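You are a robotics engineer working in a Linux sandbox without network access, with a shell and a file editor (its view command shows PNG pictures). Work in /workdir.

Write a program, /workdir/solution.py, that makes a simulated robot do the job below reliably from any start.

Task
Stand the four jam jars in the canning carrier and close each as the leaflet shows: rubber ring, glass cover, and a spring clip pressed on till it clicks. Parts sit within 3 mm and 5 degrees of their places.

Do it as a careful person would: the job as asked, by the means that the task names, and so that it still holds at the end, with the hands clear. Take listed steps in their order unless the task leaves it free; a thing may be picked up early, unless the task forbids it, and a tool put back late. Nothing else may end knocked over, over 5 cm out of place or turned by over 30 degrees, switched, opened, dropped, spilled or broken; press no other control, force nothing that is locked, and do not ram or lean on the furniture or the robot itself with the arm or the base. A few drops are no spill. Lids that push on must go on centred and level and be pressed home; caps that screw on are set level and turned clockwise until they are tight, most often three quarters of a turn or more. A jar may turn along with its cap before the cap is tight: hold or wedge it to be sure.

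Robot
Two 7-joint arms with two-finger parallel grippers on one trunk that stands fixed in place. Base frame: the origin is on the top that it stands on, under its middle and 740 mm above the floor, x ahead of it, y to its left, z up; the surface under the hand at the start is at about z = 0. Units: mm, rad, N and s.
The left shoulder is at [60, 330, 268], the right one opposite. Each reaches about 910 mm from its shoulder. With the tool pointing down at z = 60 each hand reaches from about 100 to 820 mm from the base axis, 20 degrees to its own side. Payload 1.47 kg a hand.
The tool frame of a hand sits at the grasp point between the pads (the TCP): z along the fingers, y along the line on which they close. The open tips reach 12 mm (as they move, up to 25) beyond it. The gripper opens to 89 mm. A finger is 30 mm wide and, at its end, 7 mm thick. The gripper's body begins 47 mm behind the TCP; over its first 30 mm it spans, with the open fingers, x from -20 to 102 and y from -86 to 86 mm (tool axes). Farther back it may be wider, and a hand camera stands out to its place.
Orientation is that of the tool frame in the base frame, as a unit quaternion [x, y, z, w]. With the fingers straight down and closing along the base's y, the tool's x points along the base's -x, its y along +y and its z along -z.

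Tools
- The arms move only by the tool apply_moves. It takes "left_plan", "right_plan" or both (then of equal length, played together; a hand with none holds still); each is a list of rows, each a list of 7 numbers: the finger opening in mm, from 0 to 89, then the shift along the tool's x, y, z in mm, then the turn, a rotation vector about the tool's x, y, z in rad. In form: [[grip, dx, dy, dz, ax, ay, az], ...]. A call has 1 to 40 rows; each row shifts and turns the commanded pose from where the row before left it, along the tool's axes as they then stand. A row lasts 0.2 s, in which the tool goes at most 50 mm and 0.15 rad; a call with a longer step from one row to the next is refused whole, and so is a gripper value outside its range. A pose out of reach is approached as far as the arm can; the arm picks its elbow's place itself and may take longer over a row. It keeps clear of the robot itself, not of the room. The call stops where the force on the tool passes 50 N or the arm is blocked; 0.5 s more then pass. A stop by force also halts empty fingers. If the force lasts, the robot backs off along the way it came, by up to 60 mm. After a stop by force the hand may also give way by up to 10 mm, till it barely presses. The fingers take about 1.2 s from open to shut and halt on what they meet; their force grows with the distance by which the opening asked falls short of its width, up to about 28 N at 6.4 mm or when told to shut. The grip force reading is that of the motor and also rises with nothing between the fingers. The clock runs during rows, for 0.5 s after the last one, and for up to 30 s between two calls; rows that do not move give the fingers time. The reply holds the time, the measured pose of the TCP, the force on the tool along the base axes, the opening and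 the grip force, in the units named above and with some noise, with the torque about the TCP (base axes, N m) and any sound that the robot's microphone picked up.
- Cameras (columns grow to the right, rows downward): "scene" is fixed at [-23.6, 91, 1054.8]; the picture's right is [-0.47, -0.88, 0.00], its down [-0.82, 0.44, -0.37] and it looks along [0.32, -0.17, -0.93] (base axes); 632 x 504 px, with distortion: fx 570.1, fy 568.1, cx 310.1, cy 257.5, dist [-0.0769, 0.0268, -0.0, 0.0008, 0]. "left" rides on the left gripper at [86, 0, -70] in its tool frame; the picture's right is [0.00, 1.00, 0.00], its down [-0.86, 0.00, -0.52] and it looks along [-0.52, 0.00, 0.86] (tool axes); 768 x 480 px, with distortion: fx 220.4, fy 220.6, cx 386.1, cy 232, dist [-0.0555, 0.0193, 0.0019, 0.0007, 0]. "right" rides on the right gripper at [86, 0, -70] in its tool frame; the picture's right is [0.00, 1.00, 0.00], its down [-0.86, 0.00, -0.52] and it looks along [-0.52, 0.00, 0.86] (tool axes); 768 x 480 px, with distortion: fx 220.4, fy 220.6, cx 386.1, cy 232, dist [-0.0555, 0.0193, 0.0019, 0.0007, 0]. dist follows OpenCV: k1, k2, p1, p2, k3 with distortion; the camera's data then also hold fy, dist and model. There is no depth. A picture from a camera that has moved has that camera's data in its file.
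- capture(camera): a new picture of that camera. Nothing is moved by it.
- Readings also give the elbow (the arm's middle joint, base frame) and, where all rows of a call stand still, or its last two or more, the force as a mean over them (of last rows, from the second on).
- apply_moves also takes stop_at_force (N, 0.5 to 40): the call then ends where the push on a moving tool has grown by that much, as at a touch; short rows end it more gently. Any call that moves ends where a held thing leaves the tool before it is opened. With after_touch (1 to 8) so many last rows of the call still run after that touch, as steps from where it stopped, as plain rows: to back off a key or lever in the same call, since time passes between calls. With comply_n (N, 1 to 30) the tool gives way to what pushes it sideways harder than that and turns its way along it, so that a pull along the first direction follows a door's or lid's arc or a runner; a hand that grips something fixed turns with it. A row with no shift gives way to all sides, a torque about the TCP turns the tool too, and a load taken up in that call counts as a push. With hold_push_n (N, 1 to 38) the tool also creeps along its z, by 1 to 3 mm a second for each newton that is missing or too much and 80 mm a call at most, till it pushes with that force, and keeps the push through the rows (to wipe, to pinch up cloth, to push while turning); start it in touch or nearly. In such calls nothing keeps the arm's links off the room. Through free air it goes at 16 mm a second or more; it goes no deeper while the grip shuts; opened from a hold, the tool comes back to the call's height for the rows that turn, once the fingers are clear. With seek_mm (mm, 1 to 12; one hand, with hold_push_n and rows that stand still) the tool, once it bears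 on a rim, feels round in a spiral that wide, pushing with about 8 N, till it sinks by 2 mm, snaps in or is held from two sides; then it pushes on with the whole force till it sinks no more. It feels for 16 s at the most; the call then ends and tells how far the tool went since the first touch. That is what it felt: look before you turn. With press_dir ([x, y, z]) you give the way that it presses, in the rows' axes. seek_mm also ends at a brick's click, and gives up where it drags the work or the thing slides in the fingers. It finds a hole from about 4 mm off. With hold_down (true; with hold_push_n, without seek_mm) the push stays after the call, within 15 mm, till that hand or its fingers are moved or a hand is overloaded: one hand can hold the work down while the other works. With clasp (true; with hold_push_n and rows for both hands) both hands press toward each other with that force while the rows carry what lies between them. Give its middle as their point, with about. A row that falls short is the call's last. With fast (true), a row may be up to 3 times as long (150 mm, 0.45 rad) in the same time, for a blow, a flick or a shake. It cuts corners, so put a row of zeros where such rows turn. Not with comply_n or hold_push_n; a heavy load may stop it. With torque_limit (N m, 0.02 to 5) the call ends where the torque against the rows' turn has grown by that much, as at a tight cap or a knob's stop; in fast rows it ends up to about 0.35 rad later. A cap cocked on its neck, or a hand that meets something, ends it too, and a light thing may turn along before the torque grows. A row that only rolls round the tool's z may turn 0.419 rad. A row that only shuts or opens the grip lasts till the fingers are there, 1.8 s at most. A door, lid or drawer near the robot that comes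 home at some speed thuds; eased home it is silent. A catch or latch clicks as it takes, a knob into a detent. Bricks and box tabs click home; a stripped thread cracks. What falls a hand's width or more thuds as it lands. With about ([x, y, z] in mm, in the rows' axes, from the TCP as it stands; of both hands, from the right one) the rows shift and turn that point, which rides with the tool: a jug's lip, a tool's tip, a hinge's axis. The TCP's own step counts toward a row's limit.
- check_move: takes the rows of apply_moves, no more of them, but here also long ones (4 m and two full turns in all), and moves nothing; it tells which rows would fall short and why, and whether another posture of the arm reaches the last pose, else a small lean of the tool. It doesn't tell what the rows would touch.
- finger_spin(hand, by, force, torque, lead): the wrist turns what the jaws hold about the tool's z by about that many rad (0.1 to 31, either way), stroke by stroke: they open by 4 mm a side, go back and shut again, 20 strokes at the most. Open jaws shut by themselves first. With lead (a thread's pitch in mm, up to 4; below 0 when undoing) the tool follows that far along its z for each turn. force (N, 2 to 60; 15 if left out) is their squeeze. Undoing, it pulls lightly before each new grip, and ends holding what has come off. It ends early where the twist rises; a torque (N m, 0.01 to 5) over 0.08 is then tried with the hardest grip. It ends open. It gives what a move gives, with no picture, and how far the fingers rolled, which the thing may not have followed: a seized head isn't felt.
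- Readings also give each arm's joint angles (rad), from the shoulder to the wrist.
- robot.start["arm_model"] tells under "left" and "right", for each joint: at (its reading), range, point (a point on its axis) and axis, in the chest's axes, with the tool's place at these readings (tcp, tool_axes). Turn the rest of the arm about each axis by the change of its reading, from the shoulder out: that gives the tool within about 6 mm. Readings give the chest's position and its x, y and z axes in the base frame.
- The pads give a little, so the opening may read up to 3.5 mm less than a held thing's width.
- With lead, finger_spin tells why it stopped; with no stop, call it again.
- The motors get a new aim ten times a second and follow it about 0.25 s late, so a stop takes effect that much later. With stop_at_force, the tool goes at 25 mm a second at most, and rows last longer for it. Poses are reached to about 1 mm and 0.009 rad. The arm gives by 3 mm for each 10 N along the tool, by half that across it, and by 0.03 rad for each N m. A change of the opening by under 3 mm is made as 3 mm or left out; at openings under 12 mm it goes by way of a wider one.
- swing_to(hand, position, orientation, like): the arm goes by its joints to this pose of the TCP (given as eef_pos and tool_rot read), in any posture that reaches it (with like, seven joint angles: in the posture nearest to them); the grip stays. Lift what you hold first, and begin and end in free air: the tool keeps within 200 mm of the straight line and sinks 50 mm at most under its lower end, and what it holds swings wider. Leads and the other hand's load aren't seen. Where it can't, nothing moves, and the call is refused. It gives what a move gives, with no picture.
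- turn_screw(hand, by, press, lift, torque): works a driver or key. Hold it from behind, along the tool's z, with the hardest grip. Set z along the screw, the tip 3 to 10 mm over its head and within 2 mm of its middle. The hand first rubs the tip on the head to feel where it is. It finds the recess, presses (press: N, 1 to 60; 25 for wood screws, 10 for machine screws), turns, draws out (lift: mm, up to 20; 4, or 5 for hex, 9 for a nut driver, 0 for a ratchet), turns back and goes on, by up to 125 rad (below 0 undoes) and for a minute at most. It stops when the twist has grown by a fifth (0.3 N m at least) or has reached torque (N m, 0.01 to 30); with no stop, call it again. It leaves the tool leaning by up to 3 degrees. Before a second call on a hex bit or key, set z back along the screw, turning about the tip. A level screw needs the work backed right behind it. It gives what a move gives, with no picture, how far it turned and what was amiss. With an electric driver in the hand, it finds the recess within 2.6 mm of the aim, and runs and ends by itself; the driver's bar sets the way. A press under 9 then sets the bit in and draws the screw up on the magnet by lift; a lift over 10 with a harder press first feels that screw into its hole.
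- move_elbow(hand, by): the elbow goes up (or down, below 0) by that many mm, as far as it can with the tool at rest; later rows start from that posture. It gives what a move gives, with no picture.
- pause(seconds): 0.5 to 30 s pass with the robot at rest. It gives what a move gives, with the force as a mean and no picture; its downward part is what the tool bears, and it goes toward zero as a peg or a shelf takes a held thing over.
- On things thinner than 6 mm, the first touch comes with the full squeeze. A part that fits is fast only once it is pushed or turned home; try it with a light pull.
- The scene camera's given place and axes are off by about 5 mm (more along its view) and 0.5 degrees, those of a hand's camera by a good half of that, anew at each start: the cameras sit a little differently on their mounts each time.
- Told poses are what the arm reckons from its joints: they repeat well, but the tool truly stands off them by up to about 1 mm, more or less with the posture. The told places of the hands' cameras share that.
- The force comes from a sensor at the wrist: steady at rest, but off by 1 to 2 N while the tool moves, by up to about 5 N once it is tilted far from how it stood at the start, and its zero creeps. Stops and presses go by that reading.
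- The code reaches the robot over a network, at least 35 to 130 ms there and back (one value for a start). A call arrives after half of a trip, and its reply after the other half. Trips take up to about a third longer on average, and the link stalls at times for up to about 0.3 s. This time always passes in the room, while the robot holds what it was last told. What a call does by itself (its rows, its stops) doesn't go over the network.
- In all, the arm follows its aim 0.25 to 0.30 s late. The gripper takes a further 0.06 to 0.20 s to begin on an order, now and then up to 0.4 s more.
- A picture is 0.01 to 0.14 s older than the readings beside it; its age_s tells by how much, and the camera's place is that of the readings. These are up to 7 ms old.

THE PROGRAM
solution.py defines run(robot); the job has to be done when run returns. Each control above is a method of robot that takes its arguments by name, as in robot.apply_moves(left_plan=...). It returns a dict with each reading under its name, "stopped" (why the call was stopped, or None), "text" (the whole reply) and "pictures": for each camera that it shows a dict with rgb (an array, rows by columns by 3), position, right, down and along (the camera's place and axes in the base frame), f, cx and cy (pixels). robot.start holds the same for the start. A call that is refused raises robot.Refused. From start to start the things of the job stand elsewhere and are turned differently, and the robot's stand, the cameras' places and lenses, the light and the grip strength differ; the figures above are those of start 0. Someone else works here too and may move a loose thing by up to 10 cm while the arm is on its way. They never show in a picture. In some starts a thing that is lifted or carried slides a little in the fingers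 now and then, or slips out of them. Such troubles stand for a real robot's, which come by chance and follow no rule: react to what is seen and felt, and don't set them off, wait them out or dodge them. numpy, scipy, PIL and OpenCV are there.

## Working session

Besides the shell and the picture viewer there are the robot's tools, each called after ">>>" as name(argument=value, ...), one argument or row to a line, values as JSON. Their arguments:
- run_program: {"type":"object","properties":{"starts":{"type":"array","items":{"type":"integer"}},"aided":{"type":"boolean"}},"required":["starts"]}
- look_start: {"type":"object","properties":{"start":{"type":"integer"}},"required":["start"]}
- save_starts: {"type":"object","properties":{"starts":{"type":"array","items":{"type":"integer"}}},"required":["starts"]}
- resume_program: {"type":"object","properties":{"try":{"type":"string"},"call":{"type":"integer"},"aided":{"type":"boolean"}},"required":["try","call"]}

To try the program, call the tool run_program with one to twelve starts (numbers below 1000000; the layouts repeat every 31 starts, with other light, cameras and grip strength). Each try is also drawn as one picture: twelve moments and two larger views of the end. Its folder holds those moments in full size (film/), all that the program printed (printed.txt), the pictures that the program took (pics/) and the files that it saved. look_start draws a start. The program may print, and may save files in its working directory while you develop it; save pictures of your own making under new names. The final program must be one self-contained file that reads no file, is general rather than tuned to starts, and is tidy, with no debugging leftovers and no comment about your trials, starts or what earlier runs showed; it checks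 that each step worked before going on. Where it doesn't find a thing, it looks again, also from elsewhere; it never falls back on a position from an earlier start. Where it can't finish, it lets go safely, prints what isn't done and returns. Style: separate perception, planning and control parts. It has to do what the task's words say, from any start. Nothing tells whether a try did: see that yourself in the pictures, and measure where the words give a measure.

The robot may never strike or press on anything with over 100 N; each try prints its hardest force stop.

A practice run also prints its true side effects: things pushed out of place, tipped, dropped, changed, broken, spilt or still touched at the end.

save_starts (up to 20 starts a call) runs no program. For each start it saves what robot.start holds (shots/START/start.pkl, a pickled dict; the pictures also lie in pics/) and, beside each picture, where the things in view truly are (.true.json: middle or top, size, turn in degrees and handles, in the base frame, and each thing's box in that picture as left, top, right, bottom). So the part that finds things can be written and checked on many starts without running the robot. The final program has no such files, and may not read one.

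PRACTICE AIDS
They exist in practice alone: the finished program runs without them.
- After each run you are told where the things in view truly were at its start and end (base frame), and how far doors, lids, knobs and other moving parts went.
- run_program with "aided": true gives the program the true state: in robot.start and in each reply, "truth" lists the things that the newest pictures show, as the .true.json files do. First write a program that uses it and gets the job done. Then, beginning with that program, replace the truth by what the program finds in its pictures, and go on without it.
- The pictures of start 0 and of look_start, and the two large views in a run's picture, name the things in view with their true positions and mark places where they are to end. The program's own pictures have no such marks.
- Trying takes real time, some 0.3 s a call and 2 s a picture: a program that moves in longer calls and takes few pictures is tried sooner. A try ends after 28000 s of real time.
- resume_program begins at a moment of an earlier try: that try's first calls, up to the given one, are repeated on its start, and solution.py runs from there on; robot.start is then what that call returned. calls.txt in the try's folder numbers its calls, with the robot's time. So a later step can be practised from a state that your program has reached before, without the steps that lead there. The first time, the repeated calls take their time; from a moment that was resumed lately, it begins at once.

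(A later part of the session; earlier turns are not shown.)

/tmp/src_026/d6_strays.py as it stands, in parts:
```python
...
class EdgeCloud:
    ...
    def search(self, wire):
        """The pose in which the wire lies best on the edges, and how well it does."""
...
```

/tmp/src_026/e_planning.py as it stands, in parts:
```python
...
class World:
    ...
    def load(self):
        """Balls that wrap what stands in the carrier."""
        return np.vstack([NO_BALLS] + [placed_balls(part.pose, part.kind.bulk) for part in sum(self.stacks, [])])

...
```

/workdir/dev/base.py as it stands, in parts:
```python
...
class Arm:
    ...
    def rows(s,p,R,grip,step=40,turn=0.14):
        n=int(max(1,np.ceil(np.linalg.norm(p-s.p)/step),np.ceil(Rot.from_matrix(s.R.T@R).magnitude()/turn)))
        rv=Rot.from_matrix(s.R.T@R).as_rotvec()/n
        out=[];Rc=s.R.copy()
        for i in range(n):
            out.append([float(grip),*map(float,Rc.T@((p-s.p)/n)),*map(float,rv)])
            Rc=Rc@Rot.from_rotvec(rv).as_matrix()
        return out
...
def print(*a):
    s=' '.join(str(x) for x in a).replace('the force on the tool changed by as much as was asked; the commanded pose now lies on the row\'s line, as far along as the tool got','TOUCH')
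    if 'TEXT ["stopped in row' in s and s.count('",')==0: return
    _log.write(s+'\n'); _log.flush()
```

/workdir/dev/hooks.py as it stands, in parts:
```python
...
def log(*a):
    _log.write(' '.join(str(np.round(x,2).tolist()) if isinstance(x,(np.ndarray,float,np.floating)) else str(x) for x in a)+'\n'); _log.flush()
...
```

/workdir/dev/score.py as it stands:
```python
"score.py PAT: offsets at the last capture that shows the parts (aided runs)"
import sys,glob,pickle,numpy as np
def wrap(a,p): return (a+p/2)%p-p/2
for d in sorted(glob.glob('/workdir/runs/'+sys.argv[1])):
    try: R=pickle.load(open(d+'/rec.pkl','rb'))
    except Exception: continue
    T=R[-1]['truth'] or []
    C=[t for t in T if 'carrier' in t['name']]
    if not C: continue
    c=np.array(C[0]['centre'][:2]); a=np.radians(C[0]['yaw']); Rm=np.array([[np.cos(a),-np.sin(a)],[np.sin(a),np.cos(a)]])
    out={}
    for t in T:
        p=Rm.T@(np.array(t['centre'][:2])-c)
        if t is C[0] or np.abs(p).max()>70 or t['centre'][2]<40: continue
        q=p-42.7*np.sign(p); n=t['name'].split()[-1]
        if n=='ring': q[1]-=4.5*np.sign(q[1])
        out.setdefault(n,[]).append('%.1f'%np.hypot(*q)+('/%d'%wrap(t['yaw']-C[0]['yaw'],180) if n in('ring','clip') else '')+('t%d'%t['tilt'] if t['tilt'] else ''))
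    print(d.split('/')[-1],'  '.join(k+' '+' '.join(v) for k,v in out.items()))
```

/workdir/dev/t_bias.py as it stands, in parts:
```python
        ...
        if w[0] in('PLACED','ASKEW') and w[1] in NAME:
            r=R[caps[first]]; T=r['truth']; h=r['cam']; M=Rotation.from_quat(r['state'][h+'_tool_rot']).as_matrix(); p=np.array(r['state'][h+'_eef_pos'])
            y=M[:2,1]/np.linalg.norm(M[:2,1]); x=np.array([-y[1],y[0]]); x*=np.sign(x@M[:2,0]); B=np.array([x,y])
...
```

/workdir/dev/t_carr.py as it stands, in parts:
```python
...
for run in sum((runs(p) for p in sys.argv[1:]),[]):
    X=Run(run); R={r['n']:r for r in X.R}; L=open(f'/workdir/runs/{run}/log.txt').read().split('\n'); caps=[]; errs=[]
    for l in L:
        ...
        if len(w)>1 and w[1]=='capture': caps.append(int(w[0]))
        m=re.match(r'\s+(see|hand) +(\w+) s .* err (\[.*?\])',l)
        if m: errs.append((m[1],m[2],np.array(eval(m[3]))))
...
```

```bash
cd /workdir && ./lg 026_start122 1000 1200 150
```

```text
  aim [0.4,0,0.8] 0.31
505 cap
 hand cover s 0.33 d [-0.8,0.6,0.1] [0,0] err [-0.1,-1.9,-0.4]
 wide cover s 0.34 d [-1.2,0.7,-0.2] [0,0] err [-0.5,-1.9,-0.7]
 tip cover s 0.34 d [-0.6,0.7,0.2] [-0.9,0] err [0,-1.8,-0.3]
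506 swing r [176.4,100.4,160.5] F [0.4,0.3,-0.3] w54.7 dq 0.10 
507 a r [175.2,100.6,160.5] F [0.2,0.2,-0.4] w54.7 
508 cap
 hand cover s 0.32 d [-0.3,0.4,-0.1] [0,0] err [-0.5,-1.1,0.2]
 wide cover s 0.32 d [-0.3,0.4,-0.1] [0,0] err [-0.5,-1.1,0.2]
 tip cover s 0.32 d [-0.5,0.4,-0.3] [0,0] err [-0.7,-1.2,0]
 see carrier s 0.37 d [-0.3,-0.2,0] [0,-0.1] err [-0.6,-0.6,-0.5] yaw -0
 see ring s 0.54 d [1.5,-0.2,0] [0,-0.7] err [-1.4,-2,-0.5] yaw -1
509 a r [176.2,98.3,118.4] F [0,0.3,-0.1] w54.7   aim [0,-0.7,0.7] 0.21
510 cap
 hand cover s 0.36 d [0.4,-0.1,0.1] [0,0] err [-0.1,-1.5,0]
 wide cover s 0.36 d [0.6,0,0.3] [0,0] err [0,-1.4,0.1]
 tip cover s 0.38 d [0.1,-0.3,-2.8] [12.3,0] err [0.8,-1.2,-3.1]
 see carrier s 0.36 d [0.1,0,0] [0,0] err [-0.5,-0.6,-0.5] yaw -0
 see ring s 0.51 d [0.1,0.3,0] [0,0.4] err [-1.2,-2.1,-0.5] yaw -1
511 a r [176.1,98.4,112.6] F [0,0.2,-0.2] w54.7   aim [0,-0.3,0] 0.22
512 a r [175.3,97.7,107.3] F [-0.2,0.4,-0.1] w54.7   aim [-0.4,-0.7,-0.3] 0.22
513 a r [176.3,97.7,106.4] F [0.2,0.4,-0.3] w54.7   aim [0.6,-0.7,0.3] 0.22
514 a r [176.3,97.6,105.2] F [0.2,0.2,-0.2] w54.7   aim [0.6,-0.8,0.6] 0.22
515 a r [176,97.5,103.7] F [0,0.2,-0.2] w54.7   aim [0.3,-0.9,0.6] 0.22
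516 a r [175.1,98.1,102.8] F [0.6,0.8,0] w54.7   aim [-0.6,-0.3,1.2] 0.24
517 a r [175.4,97.8,101.2] F [0.2,1.7,0.7] w54.7   aim [-0.3,-0.6,1.1] 0.24
518 a r [175.3,98.3,100.3] F [-0.2,0.2,3.2] w54.7   aim [-0.4,-0.1,1.7] 0.24
HIGH cover -0.28
519 a r [175.7,98,98.9] F [0.2,0.3,0.3] w71.7 
520 a r [175.7,97.5,158.5] F [0.4,0.2,-0.1] w71.7   aim [0,-0.9,-0.1] 0.24
521 cap
 see cover s 0.29 d [2.9,0.5,0] [0,0] err [-0.3,-2.2,0]
522 swing r [212.7,73.4,190.4] F [0,0.4,0] w71.7 dq 0.07 
523 a r [212.6,73.4,190.3] F [-0.1,0.5,0.2] w71.7 
524 cap
525 swing r [130.5,96.1,190] F [0.4,0.4,0.2] w71.7 dq 0.01 
526 a r [130.5,96.1,190] F [0.3,0.4,0.1] w71.7 
527 cap
 see cover s 0.28 d [2.4,-0.4,0] [0,0] err [-1.1,-1.6,0]
ASKEW cover
MOVE right cover [175,97,76] -> seat [176,100,76] tilt 0 w 55 cost 2.07 cpu 0.14
528 a r [130.5,96.1,190] F [0.4,0.4,0.1] w71.7 
529 swing r [174.8,97.3,159.8] F [-0.1,0.3,-0.1] w71.7 dq 0.06 
530 a r [174.5,97.5,160.2] F [0.4,0.2,0.3] w71.7 
531 cap
 see cover s 0.3 d [0.2,-0.7,0] [0,0] err [-0.5,-2,0]
532 a r [175.4,96,115.9] F [0.2,0.5,0.4] w71.7   aim [-0.1,-1,-0.1] 0.26
533 cap
 see cover s 0.28 d [0.5,0.7,0] [0,0] err [-0.5,-1.1,0]
534 a r [175.3,97.9,100.8] F [0.1,0.2,0.4] w71.7   aim [-0.2,0,0.3] 0.17
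535 cap
 see cover s 0.3 d [0.2,-0.3,0] [0,0] err [-0.1,-1.2,0]
536 a r [175.2,98,100.9] F [0,0.7,0.4] w54.7 
GRASP True 54.7
537 a r [175.2,97.3,160.9] F [0.2,0.3,-0.8] w54.7   aim [-0.3,-0.6,0.4] 0.27
538 cap
 hand cover s 0.33 d [-0.7,1.2,-0.2] [0,0] err [-1,-1.2,-0.1]
 wide cover s 0.34 d [-1.2,1,-0.6] [0,0] err [-1.3,-1.7,-0.6]
 tip cover s 0.39 d [-2.8,0.9,-2.3] [3.5,0] err [-2.2,-2.4,-2.3]
539 swing r [176.1,99.9,160.5] F [-0.2,0.2,-0.5] w54.7 dq 0.03 
540 a r [175.8,99.8,160.3] F [0.1,0.1,-0.4] w54.7 
541 cap
 hand cover s 0.35 d [-0.1,0.1,0] [0,0] err [-0.3,-0.7,0.5]
 wide cover s 0.35 d [-0.1,0.1,0] [0,0] err [-0.3,-0.7,0.5]
 tip cover s 0.4 d [-1.5,-0.2,-1.6] [2.4,0] err [-1.1,-1.7,-1.1]
 see carrier s 0.38 d [-0.2,-0.2,0] [0,0] err [-0.7,-0.8,-0.5] yaw -0
 see ring s 0.08 d [3.6,1.2,0] [0,-2.6] err [-0.4,-5.9,-59.5] yaw -3
TROUBLE the ring is not where it was seen
542 a r [175.9,99.9,160.3] F [0,0.2,-0.4] w54.7   aim [0.2,0.2,-0.2] 0.27
543 swing r [284.5,216.1,147.6] F [0.3,0.4,-0.4] w54.7 dq 0.04 
544 swing r [400.1,270.4,84.4] F [0.2,0.4,-0.1] w54.7 dq 0.05 
545 a r [399.8,270.2,84.5] F [0.1,0.3,-0.4] w54.7 
546 cap
 hand cover s 0.37 d [0,0,-0.4] [0,0] err [-0.9,-1.6,0.2]
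 wide cover s 0.38 d [-0.9,-0.4,-1.5] [0,0] err [-1,-2.6,-0.8]
 tip cover s 0.39 d [-1,-0.4,-1.5] [0.2,0] err [-1,-2.6,-0.8]
547 a r [400.3,268.4,32.3] F [0,0.4,-0.2] w54.7   aim [-0.4,-0.4,-0.4] 0.28
548 a r [400.3,268.5,31] F [0.2,0.6,-0.2] w54.7   aim [-0.4,-0.3,-0.2] 0.28
549 a r [400.3,268.4,30.2] F [0.3,0.5,-0.5] w54.7   aim [-0.4,-0.4,0.5] 0.28
550 a r [400.3,268.6,28.3] F [0.4,0.5,-0.1] w54.7   aim [-0.4,-0.2,0.1] 0.28
551 a r [400.4,268.8,27.9] F [-0.5,-0.5,2] w54.7   aim [-0.3,0,1.2] 0.25
552 a r [400.4,268.9,27.9] F [-1.3,-1.6,4.1] w54.7   aim [-0.3,0.1,1.9] 0.28
HIGH cover 2.19
553 a r [400.4,268.8,27.9] F [0.1,0.4,0.4] w71.7 
554 a r [400.1,268.6,86.1] F [0.3,0.4,0.1] w71.7   aim [-0.6,-0.2,0.1] 0.28
555 cap
 see cover s 0.39 d [-2.9,-1.1,0] [0,0] err [-0.5,-3.1,-3]
556 a r [400.2,268.7,86.1] F [0.1,0.2,0.2] w87.7 
557 swing r [436.3,100.7,253.3] F [0.3,0.7,0.2] w87.7 dq 0.05 
558 swing r [379.6,-90.2,330.4] F [0.4,0.7,0.4] w87.7 dq 0.02 
559 a r [380,-90,330.1] F [0.3,0.6,0.3] w87.7 
560 cap
561 swing r [379.8,-290.1,329.8] F [0.2,0.5,0.4] w87.7 dq 0.02 
562 a r [379.8,-290.1,329.7] F [0.3,0.4,0.2] w87.7 
563 cap
564 swing r [380,-290.2,329.5] F [0.2,0.6,0] w87.7 dq 0.01 
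565 a r [380,-290.2,329.5] F [0.1,0.6,0] w87.7 
566 cap
567 swing r [339.9,-299.6,329.9] F [0.2,0.3,0.3] w87.7 dq 0.01 
568 a r [340.2,-299.5,329.9] F [0.2,0.4,-0.2] w87.7 
569 cap
570 swing r [410.1,-189.4,329.8] F [0,0.4,0] w87.7 dq 0.02 
571 a r [410,-189.8,329.8] F [0.2,0.4,-0.1] w87.7 
572 cap
573 swing r [359.5,-59,330.2] F [0.3,0.4,-0.1] w87.7 dq 0.00 
574 a r [359.8,-59.6,330.1] F [0.1,0.3,0.2] w87.7 
575 cap
576 swing r [185.2,-149.6,590.5] F [0.2,0.5,0.2] w87.7 dq 0.07 
577 a r [185.7,-149.4,590.3] F [0.3,0.6,0] w87.7 
578 a l [186,149.9,589.9] F [0.4,0.5,-0.9] w88.1 
579 swing l [379.6,89.8,329.9] F [0.4,0.1,-0.8] w88.1 dq 0.02 
580 a l [379.6,89.8,330.2] F [0.6,0.2,-0.6] w88.1 
581 cap
582 swing l [380.8,289.1,330] F [0.3,0.5,-0.8] w88.1 dq 0.03 
583 a l [379.5,289.9,329.7] F [0.3,0.7,-0.6] w88.1 
584 cap
585 swing l [379.7,289.8,329.9] F [0.1,0.5,-1] w88.1 dq 0.02 
586 a l [379.7,289.7,329.9] F [0.4,0.6,-0.9] w88.1 
587 cap
588 swing l [340,299.8,330.1] F [0.2,0.6,-0.4] w88.1 dq 0.01 
589 a l [340,299.7,330] F [0.6,0.6,-0.5] w88.1 
590 cap
591 swing l [409.8,189.6,330.6] F [0.3,0.4,-0.7] w88.1 dq 0.01 
592 a l [409.9,189.9,330.4] F [0.6,0.5,-0.7] w88.1 
593 cap
594 swing l [359.4,59.7,330.2] F [0.3,0.5,-0.6] w88.1 dq 0.04 
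595 a l [359.9,60.4,329.4] F [0.6,0.7,-0.2] w88.1 
596 cap
597 swing l [185.2,149.9,590] F [0.2,0.3,-0.7] w88.1 dq 0.06 
598 a l [185.7,149.6,589.6] F [0.4,0.2,-0.8] w88.1 
599 swing r [243.6,20.5,189.8] F [0.4,0.3,0.1] w87.7 dq 0.01 
600 a r [243.7,20.4,190.1] F [0.1,0.5,0.2] w87.7 
601 cap
602 swing r [165.4,51.5,189.6] F [0.2,0.5,0.3] w87.7 dq 0.10 
603 a r [165.4,51.4,189.7] F [0.1,0.3,0.2] w87.7 
604 cap
 see carrier s 0.4 d [-0.2,0.2,0] [0,0.1] err [-0.8,-1.5,-0.5] yaw -0
 see carrier s 0.23 d [0.2,0.2,0] [0,0] err [-0.8,-1.5,-0.5] yaw -30
 see carrier s 0.22 d [-0.2,-0.2,0] [0,-0.1] err [-0.9,-1.7,-0.5] yaw 30
 see carrier s 0.4 d [-0.2,0.2,0] [0,0.1] err [-0.8,-1.5,-0.5] yaw -0
 see carrier s 0.23 d [0.2,0.2,0] [0,0] err [-0.8,-1.5,-0.5] yaw -30
 see carrier s 0.22 d [-0.2,-0.2,0] [0,-0.1] err [-0.9,-1.7,-0.5] yaw 30
STOCK True [('cover',400,271,0,0),('clip',520,-236,0,139),('clip',293,-418,0,69),('clip',112,-229,0,-123),('clip',400,-42,0,-143)] carrier [210.16,49.
MOVE right cover [400,271,0] -> seat [175,99,76] tilt 0 w 55 cost 1.86 cpu 0.16
605 a r [165.4,51.5,189.6] F [0.1,0.2,0.2] w71.7 
606 swing r [277.4,197.1,178] F [0.3,0.6,0.1] w71.7 dq 0.03 
607 swing r [400.7,270.7,84.2] F [0,0.7,0] w71.7 dq 0.01 
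608 a r [400.1,271,84.5] F [0.2,0.6,0.2] w71.7 
609 cap
 see cover s 0.39 d [-3.3,-1.3,0] [0,0] err [-0.6,-3,-3]
610 a r [398.4,267.2,40.3] F [0.5,0.8,0.1] w71.7   aim [-1,0.2,0.3] 0.26
611 cap
 see cover s 0.37 d [-0.2,-0.3,0] [0,0] err [-0.4,-3.3,-3]
612 a r [399.4,266.9,24.5] F [0,0.3,0.2] w71.7   aim [-0.2,0.2,0] 0.26
613 cap
 see cover s 0.32 d [-0.3,-0.3,0] [0,0] err [-0.3,-3.8,-3]
614 a r [399.3,266.5,24.9] F [0.3,0.4,0.4] w54.7 
GRASP True 54.7
615 a r [399,266.5,85] F [0.2,0.5,-0.5] w54.7   aim [-0.6,-0.2,0.5] 0.11
616 cap
 hand cover s 0.34 d [0.7,0.8,0.8] [0,0] err [-0.5,-2.4,-1.6]
 wide cover s 0.36 d [1.4,0.8,1.5] [0,0] err [-0.2,-1.8,-1]
 tip cover s 0.36 d [1.5,0.8,1.5] [-0.2,0] err [-0.2,-1.7,-0.9]
617 swing r [281.6,213.1,147.2] F [0.4,0.9,-0.2] w54.7 dq 0.01 
618 swing r [175.5,99.2,160.3] F [0.4,0.6,-0.2] w54.7 dq 0.06 
619 a r [175.4,99.2,160.2] F [0.2,0.5,-0.2] w54.7 
620 cap
 hand cover s 0.28 d [0.8,0,1.3] [0,0] err [-1.6,-1.8,-0.3]
 wide cover s 0.31 d [1.3,-0.1,1.7] [0,0] err [-1.1,-1.6,0.1]
 tip cover s 0.31 d [0.4,0,0.8] [1.7,0] err [-1.7,-1.9,-0.8]
 see carrier s 0.38 d [0.2,0.5,0] [0,0] err [-0.5,-1,-0.5] yaw -0
 see ring s 0.08 d [1.5,-0.8,0] [0,-0.2] err [13.6,80.8,-0.5] yaw -1
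TROUBLE the ring is not where it was seen
621 a r [175.4,99.2,160.2] F [0.2,0.6,-0.3] w54.7   aim [0,0.4,-0.3] 0.35
622 swing r [283.7,216.5,147.7] F [0.2,0.2,-0.3] w54.7 dq 0.02 
```

```bash
cd /workdir && cat dev/show.py; python3 - <<'EOF'
import pickle
R=pickle.load(open('/workdir/runs/026_start122/rec.pkl','rb'))
for r in R:
    if 500<=r['n']<=556:
        print(r['n'],[(t['name'][-5:],t['centre'],t['yaw'],t['tilt'],t['foot_top_z']) for t in r['truth'] if (abs(t['centre'][0]-176)<15 and abs(t['centre'][1]-99)<15) or (abs(t['centre'][0]-400)<25 and abs(t['centre'][1]-270)<25)])
EOF
```

```text
"show.py run n1 n2 ... : pictures of capture calls with the fitted outlines (n or a-b; -r raw)"
exec(open('/workdir/dev/env.py').read())
ims=[]; raw='-r' in sys.argv; args=[a for a in sys.argv[1:] if a[0]!='-']; half=int(os.environ.get('HALF',70)); f=float(os.environ.get('F',2))
for a in args:
    if 'start' in a: r=Run(a); N=pickle.load(open(f'/workdir/runs/{a}/notes.pkl','rb')); continue
    lo,hi=map(int,(a.split('-')*2)[:2])
    for i,rec in enumerate(r.R):
        if lo<=rec['n']<=hi:
            v=r.view(rec); ns=[n for n in N if n['rec']==i and n['what'] not in ('tip ','wide')]
            cs=[v.project(carry(n['pose'],(SEATED_OUTLINES if n.get('seated') else OUTLINES)[globals()[n['kind']]][:,:3])).mean(0) for n in ns if n['kind']!='CARRIER' or len(ns)==1]
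            c=(np.mean(cs,0) if cs else np.array([386.,240])).round()
            im=zoom(cv2.getRectSubPix(v.bgr,(2*half+1,2*half+1),tuple(map(float,c))),f); im=(255*(im/255.)**0.75).astype(np.uint8)
            for n in ns*(not raw):
                g=Gauge(v,(SEATED_OUTLINES if n.get('seated') else OUTLINES)[globals()[n['kind']]],n['pose'],1e-4); P=v.project(carry(n['pose'],g.inner[::2]))
                for p in ((P-c+half+0.5)*f-0.5): cv2.circle(im,(int(p[0]*16),int(p[1]*16)),12,(0,255,255) if n['what']=='hand' else (0,255,0),-1,cv2.LINE_AA,4)
            cv2.putText(im,'%s:%d'%(r.name.split('start')[1],rec['n']),(3,12),0,0.45,(255,255,255)); ims.append(im)
grid(ims,min(len(ims),int(1450/ims[0].shape[1])),'a.png')
500 [(' ring', [178.0, 106.0, 75.0], 171.0, 0, [73.0, 76.0]), ('m jar', [176.0, 101.0, 43.0], 38.0, 0, [5.0, 80.0])]
502 [(' ring', [178.0, 106.0, 75.0], 171.0, 0, [73.0, 76.0]), ('m jar', [176.0, 101.0, 43.0], 38.0, 0, [5.0, 80.0])]
505 [(' ring', [178.0, 106.0, 75.0], 171.0, 0, [73.0, 76.0]), ('m jar', [176.0, 101.0, 43.0], 38.0, 0, [5.0, 80.0])]
508 [('cover', [175.0, 101.0, 142.0], 170.0, 0, [136.0, 148.0]), (' ring', [178.0, 106.0, 75.0], 171.0, 0, [73.0, 76.0]), ('m jar', [176.0, 101.0, 43.0], 38.0, 0, [5.0, 80.0])]
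510 [('cover', [176.0, 99.0, 100.0], 170.0, 0, [94.0, 106.0]), (' ring', [178.0, 106.0, 75.0], 171.0, 0, [73.0, 76.0]), ('m jar', [176.0, 101.0, 43.0], 38.0, 0, [5.0, 80.0])]
521 [('cover', [176.0, 99.0, 82.0], 170.0, 0, [76.0, 88.0]), (' ring', [177.0, 104.0, 75.0], 172.0, 0, [73.0, 76.0]), ('m jar', [176.0, 100.0, 43.0], 38.0, 0, [5.0, 80.0])]
524 [('cover', [176.0, 99.0, 82.0], 170.0, 0, [76.0, 88.0]), (' ring', [177.0, 104.0, 75.0], 172.0, 0, [73.0, 76.0]), ('m jar', [176.0, 100.0, 43.0], 38.0, 0, [5.0, 80.0])]
527 [('cover', [176.0, 99.0, 82.0], 170.0, 0, [76.0, 88.0]), (' ring', [177.0, 104.0, 75.0], 172.0, 0, [73.0, 76.0]), ('m jar', [176.0, 100.0, 43.0], 38.0, 0, [5.0, 80.0])]
531 [('cover', [176.0, 99.0, 82.0], 170.0, 0, [76.0, 88.0]), (' ring', [177.0, 104.0, 75.0], 172.0, 0, [73.0, 76.0]), ('m jar', [176.0, 100.0, 43.0], 38.0, 0, [5.0, 80.0])]
533 [('cover', [176.0, 99.0, 82.0], 170.0, 0, [76.0, 88.0]), (' ring', [177.0, 104.0, 75.0], 172.0, 0, [73.0, 76.0]), ('m jar', [176.0, 100.0, 43.0], 38.0, 0, [5.0, 80.0])]
535 [('cover', [176.0, 99.0, 82.0], 170.0, 0, [76.0, 88.0]), (' ring', [177.0, 104.0, 75.0], 172.0, 0, [73.0, 76.0]), ('m jar', [176.0, 100.0, 43.0], 38.0, 0, [5.0, 80.0])]
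538 [('cover', [176.0, 98.0, 142.0], 171.0, 0, [136.0, 148.0]), (' ring', [177.0, 104.0, 134.0], 171.0, 0, [133.0, 136.0]), ('m jar', [176.0, 99.0, 43.0], 38.0, 0, [5.0, 80.0])]
541 [('cover', [176.0, 100.0, 141.0], 171.0, 0, [135.0, 147.0]), (' ring', [178.0, 106.0, 134.0], 171.0, 0, [132.0, 135.0]), ('m jar', [176.0, 99.0, 43.0], 38.0, 0, [5.0, 80.0])]
546 [('cover', [400.0, 271.0, 65.0], -165.0, 0, [59.0, 72.0]), (' ring', [399.0, 276.0, 58.0], -165.0, 1, [56.0, 60.0]), ('m jar', [176.0, 99.0, 43.0], 38.0, 0, [5.0, 80.0])]
555 [('cover', [400.0, 270.0, 9.0], -165.0, 0, [3.0, 15.0]), (' ring', [396.0, 280.0, 2.0], -174.0, 0, [0.0, 3.0]), ('m jar', [176.0, 99.0, 43.0], 38.0, 0, [5.0, 80.0])]
```

```bash
cd /workdir && cat > dev/t_insp.py <<'EOF'
"t_insp.py PAT kind: measured vs true offsets at inspections"
import sys,glob,pickle,re,numpy as np
kind=sys.argv[2]; rows=[]
for d in sorted(glob.glob('/workdir/runs/'+sys.argv[1])):
    try: R={r['n']:r for r in pickle.load(open(d+'/rec.pkl','rb'))}
    except Exception: continue
    n=0; last=None; z=None
    for l in open(d+'/log.txt'):
        w=l.split()
        if w and w[0].isdigit():
            if w[1]=='capture': n=int(w[0])
        if w[:2]==['see',kind]: last=l
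        if w[:2] in(['PLACED',kind],['ASKEW',kind]):
            T=R[n]['truth']
            if not T: continue
            C=[t for t in T if 'carrier' in t['name']][0]; a=np.radians(C['yaw']); Rm=np.array([[np.cos(a),-np.sin(a)],[np.sin(a),np.cos(a)]])
            dd=np.array(eval(re.search(r' d (\[.*?\])',last)[1]))[:2]; e=np.array(eval(re.search(r'err (\[.*?\])',last)[1]))
            tool=np.array(R[n]['state'][R[n]['cam']+'_eef_pos'][:2])
            if w[0]=='PLACED': m=tool
            S=[t for t in T if {'ring':'seal','jar':'jam'}.get(kind,kind) in t['name'] and t['centre'][2]>40]
            if w[0]=='PLACED': t=min(S,key=lambda t:np.linalg.norm(t['centre'][:2]-tool)); m=t['centre']
            else: t=min(S,key=lambda t:np.linalg.norm(t['centre'][:2]-tool))
            J=min([j for j in T if 'jam' in j['name']],key=lambda j:np.linalg.norm(np.subtract(j['centre'],t['centre'])[:2]))
            def off(t):
                p=Rm.T@(np.array(t['centre'][:2])-C['centre'][:2]); return p-42.7*np.sign(p)
            rows.append((d[-12:],n,w[0],np.hypot(*dd),np.hypot(*off(t)),np.hypot(*off(J)),np.hypot(*e[:2]),t['centre'][2],t['tilt']))
for r in rows:
    if r[2]=='ASKEW' or r[4]>2.2: print(r[0],r[1],r[2],'meas %.1f true %.1f jar %.1f err %.1f z %s tilt %s'%r[3:])
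A=np.array([r[3:7] for r in rows]); print(len(A),'mean',A.mean(0).round(2),'p95',np.percentile(A,95,axis=0).round(2),'corr',np.corrcoef(A[:,0],A[:,1])[0,1].round(2))
EOF
for k in cover ring jar; do echo $k; python3 dev/t_insp.py '02[2-6]*' $k; done; grep -h -A14 "ASKEW cover" runs/02[45]*/log.txt | grep -E "w 5[45]" | cut -c1-70
```

```text
cover
/022_start31 446 PLACED meas 1.5 true 3.4 jar 2.4 err 1.8 z 82.0 tilt 0
/022_start31 501 PLACED meas 0.7 true 3.2 jar 2.3 err 0.9 z 82.0 tilt 0
/022_start38 426 PLACED meas 0.6 true 2.4 jar 1.5 err 0.1 z 82.0 tilt 0
/022_start41 452 PLACED meas 1.8 true 2.9 jar 1.9 err 2.1 z 82.0 tilt 0
/022_start41 537 PLACED meas 1.1 true 2.2 jar 0.9 err 0.8 z 82.0 tilt 0
/022_start42 447 PLACED meas 1.7 true 2.4 jar 1.3 err 1.9 z 82.0 tilt 0
/022_start42 528 PLACED meas 0.5 true 2.4 jar 1.5 err 1.6 z 82.0 tilt 0
/022_start46 440 PLACED meas 0.6 true 2.9 jar 2.1 err 0.9 z 82.0 tilt 0
/022_start46 468 PLACED meas 0.3 true 2.4 jar 1.5 err 0.4 z 82.0 tilt 0
/023_start69 390 PLACED meas 0.2 true 2.5 jar 1.5 err 0.9 z 82.0 tilt 0
/023_start69 456 PLACED meas 2.1 true 2.2 jar 0.8 err 0.3 z 82.0 tilt 0
/023_start73 466 PLACED meas 0.7 true 2.3 jar 1.3 err 0.7 z 82.0 tilt 0
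/023_start88 453 PLACED meas 1.1 true 2.8 jar 2.0 err 1.2 z 82.0 tilt 0
024_start101 490 PLACED meas 1.3 true 2.7 jar 2.2 err 1.9 z 82.0 tilt 0
024_start101 567 ASKEW meas 2.8 true 2.5 jar 1.2 err 2.1 z 82.0 tilt 0
024_start101 594 PLACED meas 1.8 true 2.5 jar 1.2 err 2.5 z 82.0 tilt 0
024_start102 453 PLACED meas 0.4 true 2.3 jar 1.4 err 0.9 z 82.0 tilt 0
024_start116 523 ASKEW meas 2.8 true 2.0 jar 0.8 err 2.5 z 82.0 tilt 0
/024_start95 371 PLACED meas 1.7 true 2.5 jar 2.0 err 1.5 z 82.0 tilt 0
/024_start95 428 PLACED meas 0.9 true 2.7 jar 1.8 err 1.2 z 82.0 tilt 0
/024_start96 389 PLACED meas 1.6 true 2.9 jar 1.5 err 0.9 z 82.0 tilt 0
/024_start96 415 PLACED meas 1.0 true 2.6 jar 1.8 err 0.4 z 82.0 tilt 0
025_start106 483 PLACED meas 1.5 true 2.2 jar 1.2 err 0.9 z 82.0 tilt 0
025_start107 515 PLACED meas 1.9 true 3.2 jar 2.5 err 1.9 z 82.0 tilt 0
025_start107 544 PLACED meas 1.2 true 3.0 jar 2.0 err 1.3 z 82.0 tilt 0
025_start107 570 PLACED meas 1.2 true 2.4 jar 1.7 err 1.4 z 82.0 tilt 0
025_start107 605 ASKEW meas 2.2 true 2.4 jar 1.7 err 1.4 z 82.0 tilt 0
025_start107 639 PLACED meas 1.4 true 2.4 jar 1.7 err 1.5 z 82.0 tilt 0
025_start110 662 PLACED meas 1.5 true 2.5 jar 1.8 err 0.8 z 82.0 tilt 0
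025_start110 719 PLACED meas 0.7 true 2.6 jar 1.6 err 0.4 z 82.0 tilt 0
025_start111 427 PLACED meas 1.6 true 2.5 jar 1.1 err 0.9 z 82.0 tilt 0
025_start111 460 ASKEW meas 2.4 true 1.7 jar 1.0 err 1.4 z 82.0 tilt 0
025_start111 517 PLACED meas 0.9 true 2.5 jar 1.8 err 0.7 z 82.0 tilt 0
025_start112 406 PLACED meas 0.9 true 2.6 jar 1.9 err 0.4 z 82.0 tilt 0
025_start112 461 PLACED meas 1.0 true 3.0 jar 2.0 err 0.4 z 82.0 tilt 0
025_start112 488 PLACED meas 1.8 true 2.6 jar 1.7 err 1.1 z 82.0 tilt 0
026_start122 527 ASKEW meas 2.4 true 1.0 jar 0.5 err 1.9 z 82.0 tilt 0
026_start124 782 PLACED meas 0.2 true 2.3 jar 1.7 err 1.1 z 82.0 tilt 0
138 mean [1.2  1.73 1.17 1.04] p95 [2.1  2.86 2.08 2.09] corr 0.06
ring
/022_start31 252 PLACED meas 0.2 true 4.2 jar 1.2 err 0.3 z 75.0 tilt 0
/022_start31 282 PLACED meas 0.5 true 4.8 jar 1.4 err 0.8 z 75.0 tilt 0
/022_start31 311 PLACED meas 0.7 true 5.1 jar 0.6 err 0.8 z 75.0 tilt 0
/022_start31 339 PLACED meas 0.1 true 5.3 jar 0.9 err 0.7 z 75.0 tilt 0
/022_start35 266 PLACED meas 1.1 true 5.1 jar 0.8 err 0.2 z 75.0 tilt 0
/022_start35 297 PLACED meas 0.8 true 6.4 jar 0.3 err 1.0 z 75.0 tilt 0
/022_start35 327 PLACED meas 0.8 true 4.9 jar 1.2 err 0.9 z 75.0 tilt 0
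/022_start35 359 PLACED meas 1.2 true 5.2 jar 0.3 err 0.6 z 75.0 tilt 0
/022_start38 307 PLACED meas 0.9 true 3.6 jar 1.5 err 0.7 z 75.0 tilt 0
/022_start38 337 PLACED meas 0.3 true 5.7 jar 1.5 err 0.6 z 75.0 tilt 0
/022_start38 366 PLACED meas 0.3 true 4.5 jar 0.7 err 0.9 z 75.0 tilt 0
/022_start38 398 PLACED meas 0.6 true 5.0 jar 0.7 err 0.9 z 75.0 tilt 0
/022_start41 266 PLACED meas 1.4 true 3.4 jar 1.9 err 1.5 z 75.0 tilt 0
/022_start41 295 PLACED meas 1.2 true 2.8 jar 1.2 err 0.8 z 75.0 tilt 0
/022_start41 325 PLACED meas 1.4 true 3.6 jar 1.1 err 0.9 z 75.0 tilt 0
/022_start41 365 PLACED meas 1.3 true 5.9 jar 1.4 err 1.6 z 75.0 tilt 0
/022_start42 330 PLACED meas 1.9 true 6.1 jar 1.3 err 1.3 z 77.0 tilt 6
/022_start42 360 PLACED meas 1.4 true 5.8 jar 1.5 err 0.5 z 75.0 tilt 0
/022_start42 388 PLACED meas 1.2 true 5.3 jar 0.4 err 0.8 z 75.0 tilt 0
/022_start42 419 PLACED meas 0.7 true 6.3 jar 1.5 err 0.1 z 75.0 tilt 0
/022_start46 323 PLACED meas 1.5 true 3.1 jar 1.2 err 1.2 z 75.0 tilt 0
/022_start46 353 PLACED meas 1.3 true 3.0 jar 0.2 err 1.2 z 75.0 tilt 0
/022_start46 382 PLACED meas 1.5 true 3.4 jar 0.8 err 1.1 z 75.0 tilt 0
/022_start46 411 PLACED meas 0.6 true 3.4 jar 1.3 err 0.9 z 75.0 tilt 0
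/022_start47 269 PLACED meas 0.4 true 6.0 jar 0.4 err 0.8 z 75.0 tilt 0
/022_start47 323 PLACED meas 0.4 true 6.0 jar 1.0 err 0.7 z 75.0 tilt 0
/022_start47 374 PLACED meas 1.4 true 4.7 jar 1.1 err 0.3 z 75.0 tilt 0
/022_start47 430 PLACED meas 1.6 true 6.3 jar 1.6 err 0.5 z 75.0 tilt 0
/023_start68 264 PLACED meas 1.3 true 5.5 jar 1.4 err 1.2 z 75.0 tilt 0
/023_start68 293 PLACED meas 1.0 true 4.5 jar 1.0 err 1.4 z 75.0 tilt 0
/023_start68 322 PLACED meas 1.2 true 4.8 jar 1.0 err 1.0 z 75.0 tilt 0
/023_start68 352 PLACED meas 0.4 true 6.3 jar 1.0 err 1.6 z 75.0 tilt 0
/023_start69 263 PLACED meas 0.8 true 4.4 jar 1.5 err 1.0 z 75.0 tilt 0
/023_start69 301 PLACED meas 1.5 true 5.7 jar 1.5 err 0.4 z 75.0 tilt 0
/023_start69 332 PLACED meas 1.1 true 4.3 jar 0.8 err 0.5 z 75.0 tilt 0
/023_start69 363 PLACED meas 1.1 true 4.6 jar 0.7 err 0.6 z 75.0 tilt 0
/023_start73 323 PLACED meas 0.9 true 4.7 jar 0.4 err 0.9 z 75.0 tilt 0
/023_start73 351 PLACED meas 0.8 true 5.7 jar 0.8 err 0.6 z 75.0 tilt 0
/023_start73 381 PLACED meas 1.0 true 4.5 jar 0.4 err 0.8 z 75.0 tilt 0
/023_start73 412 PLACED meas 0.8 true 7.3 jar 1.3 err 1.2 z 75.0 tilt 0
/023_start74 247 PLACED meas 1.0 true 5.4 jar 1.3 err 0.7 z 75.0 tilt 0
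/023_start74 279 PLACED meas 1.1 true 2.8 jar 1.9 err 0.8 z 75.0 tilt 0
/023_start74 326 PLACED meas 0.1 true 4.2 jar 1.0 err 1.1 z 75.0 tilt 0
/023_start74 357 PLACED meas 0.9 true 4.6 jar 0.5 err 1.2 z 75.0 tilt 0
/023_start85 261 PLACED meas 0.5 true 4.2 jar 1.2 err 0.7 z 75.0 tilt 0
/023_start85 298 ASKEW meas 1.0 true 4.2 jar 0.9 err 0.4 z 75.0 tilt 0
/023_start85 326 PLACED meas 0.6 true 6.2 jar 1.4 err 0.3 z 75.0 tilt 0
/023_start85 358 PLACED meas 0.5 true 5.3 jar 1.2 err 0.9 z 75.0 tilt 0
/023_start85 389 PLACED meas 1.0 true 6.1 jar 2.0 err 0.4 z 75.0 tilt 0
/023_start88 338 PLACED meas 1.1 true 5.6 jar 2.0 err 0.2 z 75.0 tilt 0
/023_start88 367 PLACED meas 0.6 true 5.4 jar 0.9 err 0.3 z 75.0 tilt 0
/023_start88 396 PLACED meas 0.2 true 6.3 jar 1.6 err 0.9 z 75.0 tilt 0
/023_start88 424 PLACED meas 0.5 true 5.4 jar 0.6 err 1.1 z 75.0 tilt 0
/023_start92 274 PLACED meas 1.5 true 4.9 jar 0.8 err 0.6 z 75.0 tilt 0
/023_start92 313 PLACED meas 1.1 true 6.3 jar 0.9 err 0.6 z 75.0 tilt 0
/023_start92 367 PLACED meas 0.4 true 5.8 jar 1.9 err 1.4 z 75.0 tilt 0
024_start101 299 PLACED meas 1.0 true 4.5 jar 1.3 err 1.9 z 75.0 tilt 0
024_start101 343 PLACED meas 1.2 true 5.9 jar 1.0 err 1.8 z 75.0 tilt 0
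024_start101 388 PLACED meas 1.5 true 5.6 jar 0.6 err 1.9 z 75.0 tilt 0
024_start101 434 PLACED meas 1.3 true 7.1 jar 2.2 err 1.5 z 75.0 tilt 0
024_start102 282 PLACED meas 1.0 true 5.3 jar 1.2 err 0.5 z 75.0 tilt 0
024_start102 311 PLACED meas 0.8 true 5.9 jar 0.9 err 0.4 z 75.0 tilt 0
024_start102 342 PLACED meas 0.6 true 6.2 jar 1.4 err 0.0 z 75.0 tilt 0
024_start102 370 PLACED meas 1.1 true 3.9 jar 1.3 err 0.6 z 75.0 tilt 0
024_start115 287 PLACED meas 0.4 true 5.2 jar 0.2 err 1.1 z 75.0 tilt 0
024_start115 330 ASKEW meas 3.1 true 8.0 jar 0.2 err 0.9 z 78.0 tilt 9
024_start115 379 PLACED meas 0.7 true 4.9 jar 0.2 err 0.9 z 75.0 tilt 0
024_start115 409 PLACED meas 0.6 true 5.0 jar 1.1 err 1.1 z 75.0 tilt 0
024_start115 439 PLACED meas 0.9 true 6.0 jar 2.0 err 0.4 z 75.0 tilt 0
024_start116 315 PLACED meas 0.4 true 4.2 jar 0.9 err 0.6 z 75.0 tilt 0
024_start116 344 PLACED meas 0.3 true 4.3 jar 1.8 err 1.2 z 75.0 tilt 0
024_start116 373 PLACED meas 0.8 true 5.8 jar 0.8 err 0.9 z 75.0 tilt 0
024_start116 402 PLACED meas 0.7 true 4.9 jar 0.8 err 0.4 z 75.0 tilt 0
024_start123 259 PLACED meas 0.1 true 3.3 jar 1.9 err 1.4 z 75.0 tilt 0
024_start123 288 PLACED meas 1.1 true 4.9 jar 1.9 err 1.2 z 75.0 tilt 0
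024_start123 325 PLACED meas 0.9 true 4.2 jar 0.3 err 0.9 z 75.0 tilt 0
024_start123 410 PLACED meas 0.3 true 4.7 jar 0.3 err 0.7 z 75.0 tilt 0
/024_start94 274 PLACED meas 0.7 true 4.9 jar 1.7 err 1.5 z 75.0 tilt 0
/024_start94 301 PLACED meas 0.4 true 4.4 jar 0.9 err 1.1 z 75.0 tilt 0
/024_start94 331 PLACED meas 0.7 true 4.6 jar 0.7 err 0.9 z 75.0 tilt 0
/024_start94 360 PLACED meas 0.3 true 4.2 jar 0.9 err 0.9 z 75.0 tilt 0
/024_start95 249 PLACED meas 0.6 true 3.9 jar 1.1 err 2.1 z 75.0 tilt 0
/024_start95 278 PLACED meas 0.6 true 5.5 jar 0.6 err 1.4 z 75.0 tilt 0
/024_start95 306 PLACED meas 0.7 true 4.6 jar 1.1 err 1.9 z 75.0 tilt 0
/024_start95 343 PLACED meas 0.3 true 4.7 jar 0.4 err 2.1 z 75.0 tilt 0
/024_start96 261 PLACED meas 0.4 true 3.8 jar 1.5 err 0.8 z 75.0 tilt 0
/024_start96 289 PLACED meas 1.0 true 2.7 jar 1.3 err 1.2 z 75.0 tilt 0
/024_start96 324 PLACED meas 0.9 true 4.4 jar 1.0 err 1.3 z 75.0 tilt 0
/024_start96 362 PLACED meas 0.6 true 4.5 jar 1.5 err 1.8 z 75.0 tilt 0
025_start106 328 PLACED meas 1.0 true 2.8 jar 1.5 err 1.6 z 75.0 tilt 0
025_start106 364 PLACED meas 0.6 true 4.6 jar 1.2 err 1.3 z 75.0 tilt 0
025_start106 395 PLACED meas 0.8 true 4.0 jar 1.1 err 2.0 z 75.0 tilt 0
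025_start106 427 PLACED meas 0.4 true 2.4 jar 0.8 err 0.3 z 75.0 tilt 0
025_start107 386 PLACED meas 0.8 true 3.9 jar 1.0 err 2.1 z 75.0 tilt 0
025_start107 420 PLACED meas 1.1 true 3.7 jar 1.0 err 1.6 z 75.0 tilt 0
025_start107 455 PLACED meas 1.2 true 5.0 jar 1.7 err 1.3 z 75.0 tilt 0
025_start107 488 PLACED meas 0.3 true 3.8 jar 1.8 err 1.4 z 75.0 tilt 0
025_start110 345 PLACED meas 0.4 true 3.6 jar 1.8 err 0.7 z 75.0 tilt 0
025_start110 388 ASKEW meas 2.3 true 5.2 jar 1.6 err 1.1 z 75.0 tilt 0
025_start110 417 PLACED meas 1.2 true 5.6 jar 1.6 err 1.1 z 75.0 tilt 0
025_start110 456 PLACED meas 1.5 true 5.6 jar 0.4 err 2.9 z 75.0 tilt 0
025_start110 491 PLACED meas 1.6 true 5.1 jar 1.2 err 2.5 z 75.0 tilt 0
025_start111 311 PLACED meas 0.9 true 6.1 jar 1.1 err 0.7 z 75.0 tilt 0
025_start111 340 PLACED meas 1.0 true 4.6 jar 1.9 err 1.7 z 75.0 tilt 0
025_start111 371 PLACED meas 0.3 true 6.1 jar 1.1 err 1.2 z 75.0 tilt 0
025_start111 399 PLACED meas 1.7 true 6.6 jar 1.8 err 1.4 z 75.0 tilt 0
025_start112 279 PLACED meas 2.0 true 2.8 jar 1.1 err 1.7 z 75.0 tilt 0
025_start112 308 PLACED meas 1.6 true 3.1 jar 1.9 err 1.1 z 75.0 tilt 0
025_start112 344 PLACED meas 1.3 true 4.5 jar 0.4 err 1.1 z 75.0 tilt 0
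025_start112 378 PLACED meas 1.3 true 6.0 jar 1.1 err 1.3 z 75.0 tilt 0
025_start113 285 PLACED meas 0.9 true 5.4 jar 1.2 err 1.3 z 75.0 tilt 0
025_start113 314 PLACED meas 0.9 true 5.0 jar 0.3 err 0.6 z 75.0 tilt 0
025_start113 346 PLACED meas 1.1 true 6.8 jar 2.1 err 0.4 z 75.0 tilt 0
025_start113 375 PLACED meas 1.4 true 5.8 jar 0.8 err 1.0 z 75.0 tilt 0
025_start114 248 PLACED meas 0.8 true 5.7 jar 0.5 err 0.5 z 75.0 tilt 0
025_start114 281 PLACED meas 0.6 true 6.0 jar 0.9 err 1.3 z 75.0 tilt 0
025_start114 311 PLACED meas 0.4 true 5.4 jar 1.3 err 0.9 z 75.0 tilt 0
025_start114 343 PLACED meas 0.7 true 6.0 jar 1.6 err 1.6 z 75.0 tilt 0
025_start117 308 PLACED meas 0.6 true 3.9 jar 1.3 err 1.5 z 75.0 tilt 0
025_start117 339 PLACED meas 0.4 true 4.0 jar 1.3 err 1.0 z 75.0 tilt 0
025_start117 367 PLACED meas 0.8 true 4.2 jar 1.1 err 1.6 z 75.0 tilt 0
025_start117 402 PLACED meas 0.9 true 5.9 jar 1.1 err 1.8 z 75.0 tilt 0
026_start118 280 PLACED meas 0.5 true 4.8 jar 0.3 err 1.0 z 75.0 tilt 0
026_start118 333 PLACED meas 0.2 true 4.3 jar 1.1 err 1.1 z 75.0 tilt 0
026_start118 383 PLACED meas 0.9 true 5.2 jar 0.8 err 1.3 z 75.0 tilt 0
026_start118 417 PLACED meas 1.2 true 6.7 jar 0.8 err 0.7 z 75.0 tilt 0
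026_start120 249 PLACED meas 0.4 true 5.6 jar 0.8 err 0.5 z 75.0 tilt 0
026_start120 279 PLACED meas 1.5 true 5.6 jar 2.2 err 0.4 z 75.0 tilt 0
026_start120 309 PLACED meas 0.4 true 7.5 jar 1.4 err 1.1 z 75.0 tilt 0
026_start120 339 PLACED meas 0.2 true 6.4 jar 2.0 err 0.8 z 75.0 tilt 0
026_start121 278 PLACED meas 1.6 true 6.0 jar 1.0 err 1.0 z 77.0 tilt 6
026_start121 308 PLACED meas 0.7 true 5.5 jar 1.1 err 0.4 z 75.0 tilt 0
026_start121 338 PLACED meas 1.1 true 6.2 jar 1.1 err 1.0 z 75.0 tilt 0
026_start121 370 PLACED meas 0.9 true 5.6 jar 0.6 err 0.3 z 75.0 tilt 0
026_start122 313 PLACED meas 0.4 true 4.1 jar 1.3 err 0.4 z 75.0 tilt 0
026_start122 344 PLACED meas 0.6 true 5.5 jar 1.5 err 0.7 z 75.0 tilt 0
026_start122 374 PLACED meas 1.1 true 6.3 jar 1.2 err 0.6 z 75.0 tilt 0
026_start122 405 PLACED meas 0.9 true 6.6 jar 1.5 err 0.1 z 75.0 tilt 0
026_start124 257 PLACED meas 1.1 true 5.4 jar 1.4 err 0.8 z 75.0 tilt 0
026_start124 287 PLACED meas 1.4 true 4.8 jar 1.2 err 0.8 z 75.0 tilt 0
026_start124 316 PLACED meas 0.7 true 4.1 jar 1.9 err 1.2 z 75.0 tilt 0
026_start124 345 PLACED meas 0.5 true 6.5 jar 1.4 err 0.9 z 75.0 tilt 0
026_start128 323 PLACED meas 0.6 true 5.3 jar 0.9 err 1.7 z 75.0 tilt 0
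026_start128 368 PLACED meas 0.7 true 4.8 jar 1.2 err 1.8 z 75.0 tilt 0
026_start128 398 PLACED meas 1.1 true 4.2 jar 1.1 err 1.4 z 75.0 tilt 0
026_start128 445 PLACED meas 0.9 true 3.7 jar 1.7 err 1.7 z 75.0 tilt 0
026_start129 411 PLACED meas 1.6 true 4.9 jar 0.6 err 1.6 z 75.0 tilt 0
026_start129 607 PLACED meas 0.5 true 5.2 jar 0.6 err 1.1 z 75.0 tilt 0
026_start130 450 PLACED meas 0.9 true 3.6 jar 1.0 err 2.1 z 75.0 tilt 0
026_start130 482 PLACED meas 1.0 true 4.3 jar 0.8 err 1.6 z 75.0 tilt 0
150 mean [0.89 5.   1.13 1.03] p95 [1.57 6.55 1.92 1.91] corr 0.11
jar
/023_start88 269 ASKEW meas 2.5 true 1.3 jar 1.3 err 0.3 z 43.0 tilt 0
025_start106 294 PLACED meas 1.4 true 2.2 jar 2.2 err 0.8 z 43.0 tilt 0
025_start114 102 PLACED meas 1.3 true 2.6 jar 2.6 err 0.8 z 43.0 tilt 0
159 mean [1.08 1.14 1.14 0.99] p95 [1.83 1.92 1.92 1.79] corr 0.32
MOVE right cover [333.0, 91.0, 76.0] -> seat [331.0, 89.0, 76.0] tilt 
MOVE right cover [123.0, 192.0, 76.0] -> seat [122.0, 195.0, 76.0] til
MOVE right cover [275.0, -181.0, 76.0] -> seat [274.0, -183.0, 76.0] t
MOVE left cover [305.0, -121.0, 76.0] -> seat [307.0, -119.0, 76.0] ti
```

```bash
cd /workdir && python3 dev/score.py '02[45]*' | cut -c1-170; for r in 024_start101 024_start116 025_start107 025_start111; do grep -A22 "ASKEW cover" runs/$r/log.txt | grep -E " w 5[45]" | head -1 | cut -c1-60; done; ls runs/026_start120; cat runs/026_start120/printed.txt | head
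```

```text
024_start101 jar 1.3 1.3 1.3 0.4  ring 1.4/-1 1.4/0 0.7/1 3.2/0  cover 1.2 1.9 2.7 1.4  clip 0.4/0 4.1/0 1.3/0
024_start102 jar 0.9 1.1 1.4 1.3  ring 1.0/2 2.1/1 0.7/2 1.1/1  cover 2.3 1.1 2.4 0.9  clip 1.3/0 3.3/0 1.1/1
024_start115 jar 1.6 1.2 1.2 1.2  ring 1.5/1 2.2/2 0.9/0 0.2/4  cover 2.2 1.6 2.1 1.0  clip 1.2/0 1.2/0 1.6/0
024_start116 jar 1.2 1.2 2.0 2.0  ring 2.1/1 1.7/2 1.7/0 1.6/0  cover 2.6 1.7 2.6 1.2  clip 1.2/0 2.0/1 2.0/0
024_start123 jar 1.9 0.8 1.8 0.3  ring 1.3/-1 2.3/2 2.2/0 1.5/-1  cover 0.9 1.9 1.8 2.5  clip 1.9/0 1.9/0 0.8/0
024_start94 jar 0.7 1.7 1.6 1.4  ring 0.9/0 1.5/1 2.5/-1 2.0/-1  cover 2.7 1.6 1.6 1.4  clip 1.7/0 1.4/0 1.6/0
024_start95 jar 0.4 1.0 2.0 1.8  ring 1.7/1 2.0/2 0.7/0 1.2/1  cover 2.7 0.6 2.0 2.0  clip 1.0/0 1.8/0 1.2/0
024_start96 jar 1.3 0.8 1.5 0.4  ring 1.9/-1 0.9/1 2.8/0 1.8/0  cover 0.4 2.4 2.9 1.0  clip 1.5/0 1.3/0 0.4/0
025_start106 jar 1.0 1.2 1.2 0.8  ring 1.4/-6 1.4/-1 0.7/1 1.0/0  cover 1.2 1.6 2.5 1.0  clip 0.8/1 1.2/0 1.0/-1
025_start107 jar 1.8 2.0 1.2 1.7  ring 2.1/1 2.2/0 2.4/1 0.8/0  cover 2.7 2.4 1.2 3.0  clip 1.2/0 1.8/0 2.0/0
025_start110 jar 1.8 1.2 1.1 1.6  ring 1.5/0 0.7/0 2.7/1 0.1/0  cover 2.5 2.6 2.1
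025_start111 jar 1.6 0.4 1.0 1.6  ring 1.1/1 1.7/-2 1.6/-2 1.4/0  cover 1.8 2.6 1.0 0.4  clip 1.6/1 1.0/0 0.4/0
025_start112 jar 1.6 1.7 2.1 1.6  ring 0.8/-1 1.8/0 2.8/0 2.4/0  cover 2.6 1.6 3.1 2.6  clip 1.6/0 2.1/0 1.6/-1
025_start113 jar 2.3 0.9 0.8 1.2  ring 2.0/0 3.0/1 1.6/0 1.3/0  cover 2.5 1.8 1.9 2.8  clip 1.2/-1 0.8/-1 2.3/-1
025_start114 jar 1.6 1.3 1.0 1.3  ring 2.0/2 0.9/0 1.5/-2 0.9/1  cover 1.3 0.6 1.9 0.5  clip 4.7/0 1.3/0 1.3/0
025_start117 jar 1.0 0.4 1.3 1.9  ring 2.9/-2 0.9/-1 2.1/-1 2.6/-1  cover 2.3 2.8 1.8 2.7  clip 1.3/-1 0.4/-1 1.9/-1
MOVE right cover [333.0, 91.0, 76.0] -> seat [331.0, 89.0, 7
MOVE right cover [123.0, 192.0, 76.0] -> seat [122.0, 195.0,
MOVE right cover [275.0, -181.0, 76.0] -> seat [274.0, -183.
MOVE left cover [305.0, -121.0, 76.0] -> seat [307.0, -119.0
cal.pkl
calls.txt
film
film.png
log.txt
notes.pkl
pics
printed.txt
rec.pkl
solution.py
start.pkl
stray207.pkl
stray314.pkl
stray380.pkl
Not done, because no clip was found that can be brought to its place. Not in place: 2 of the clips.
```

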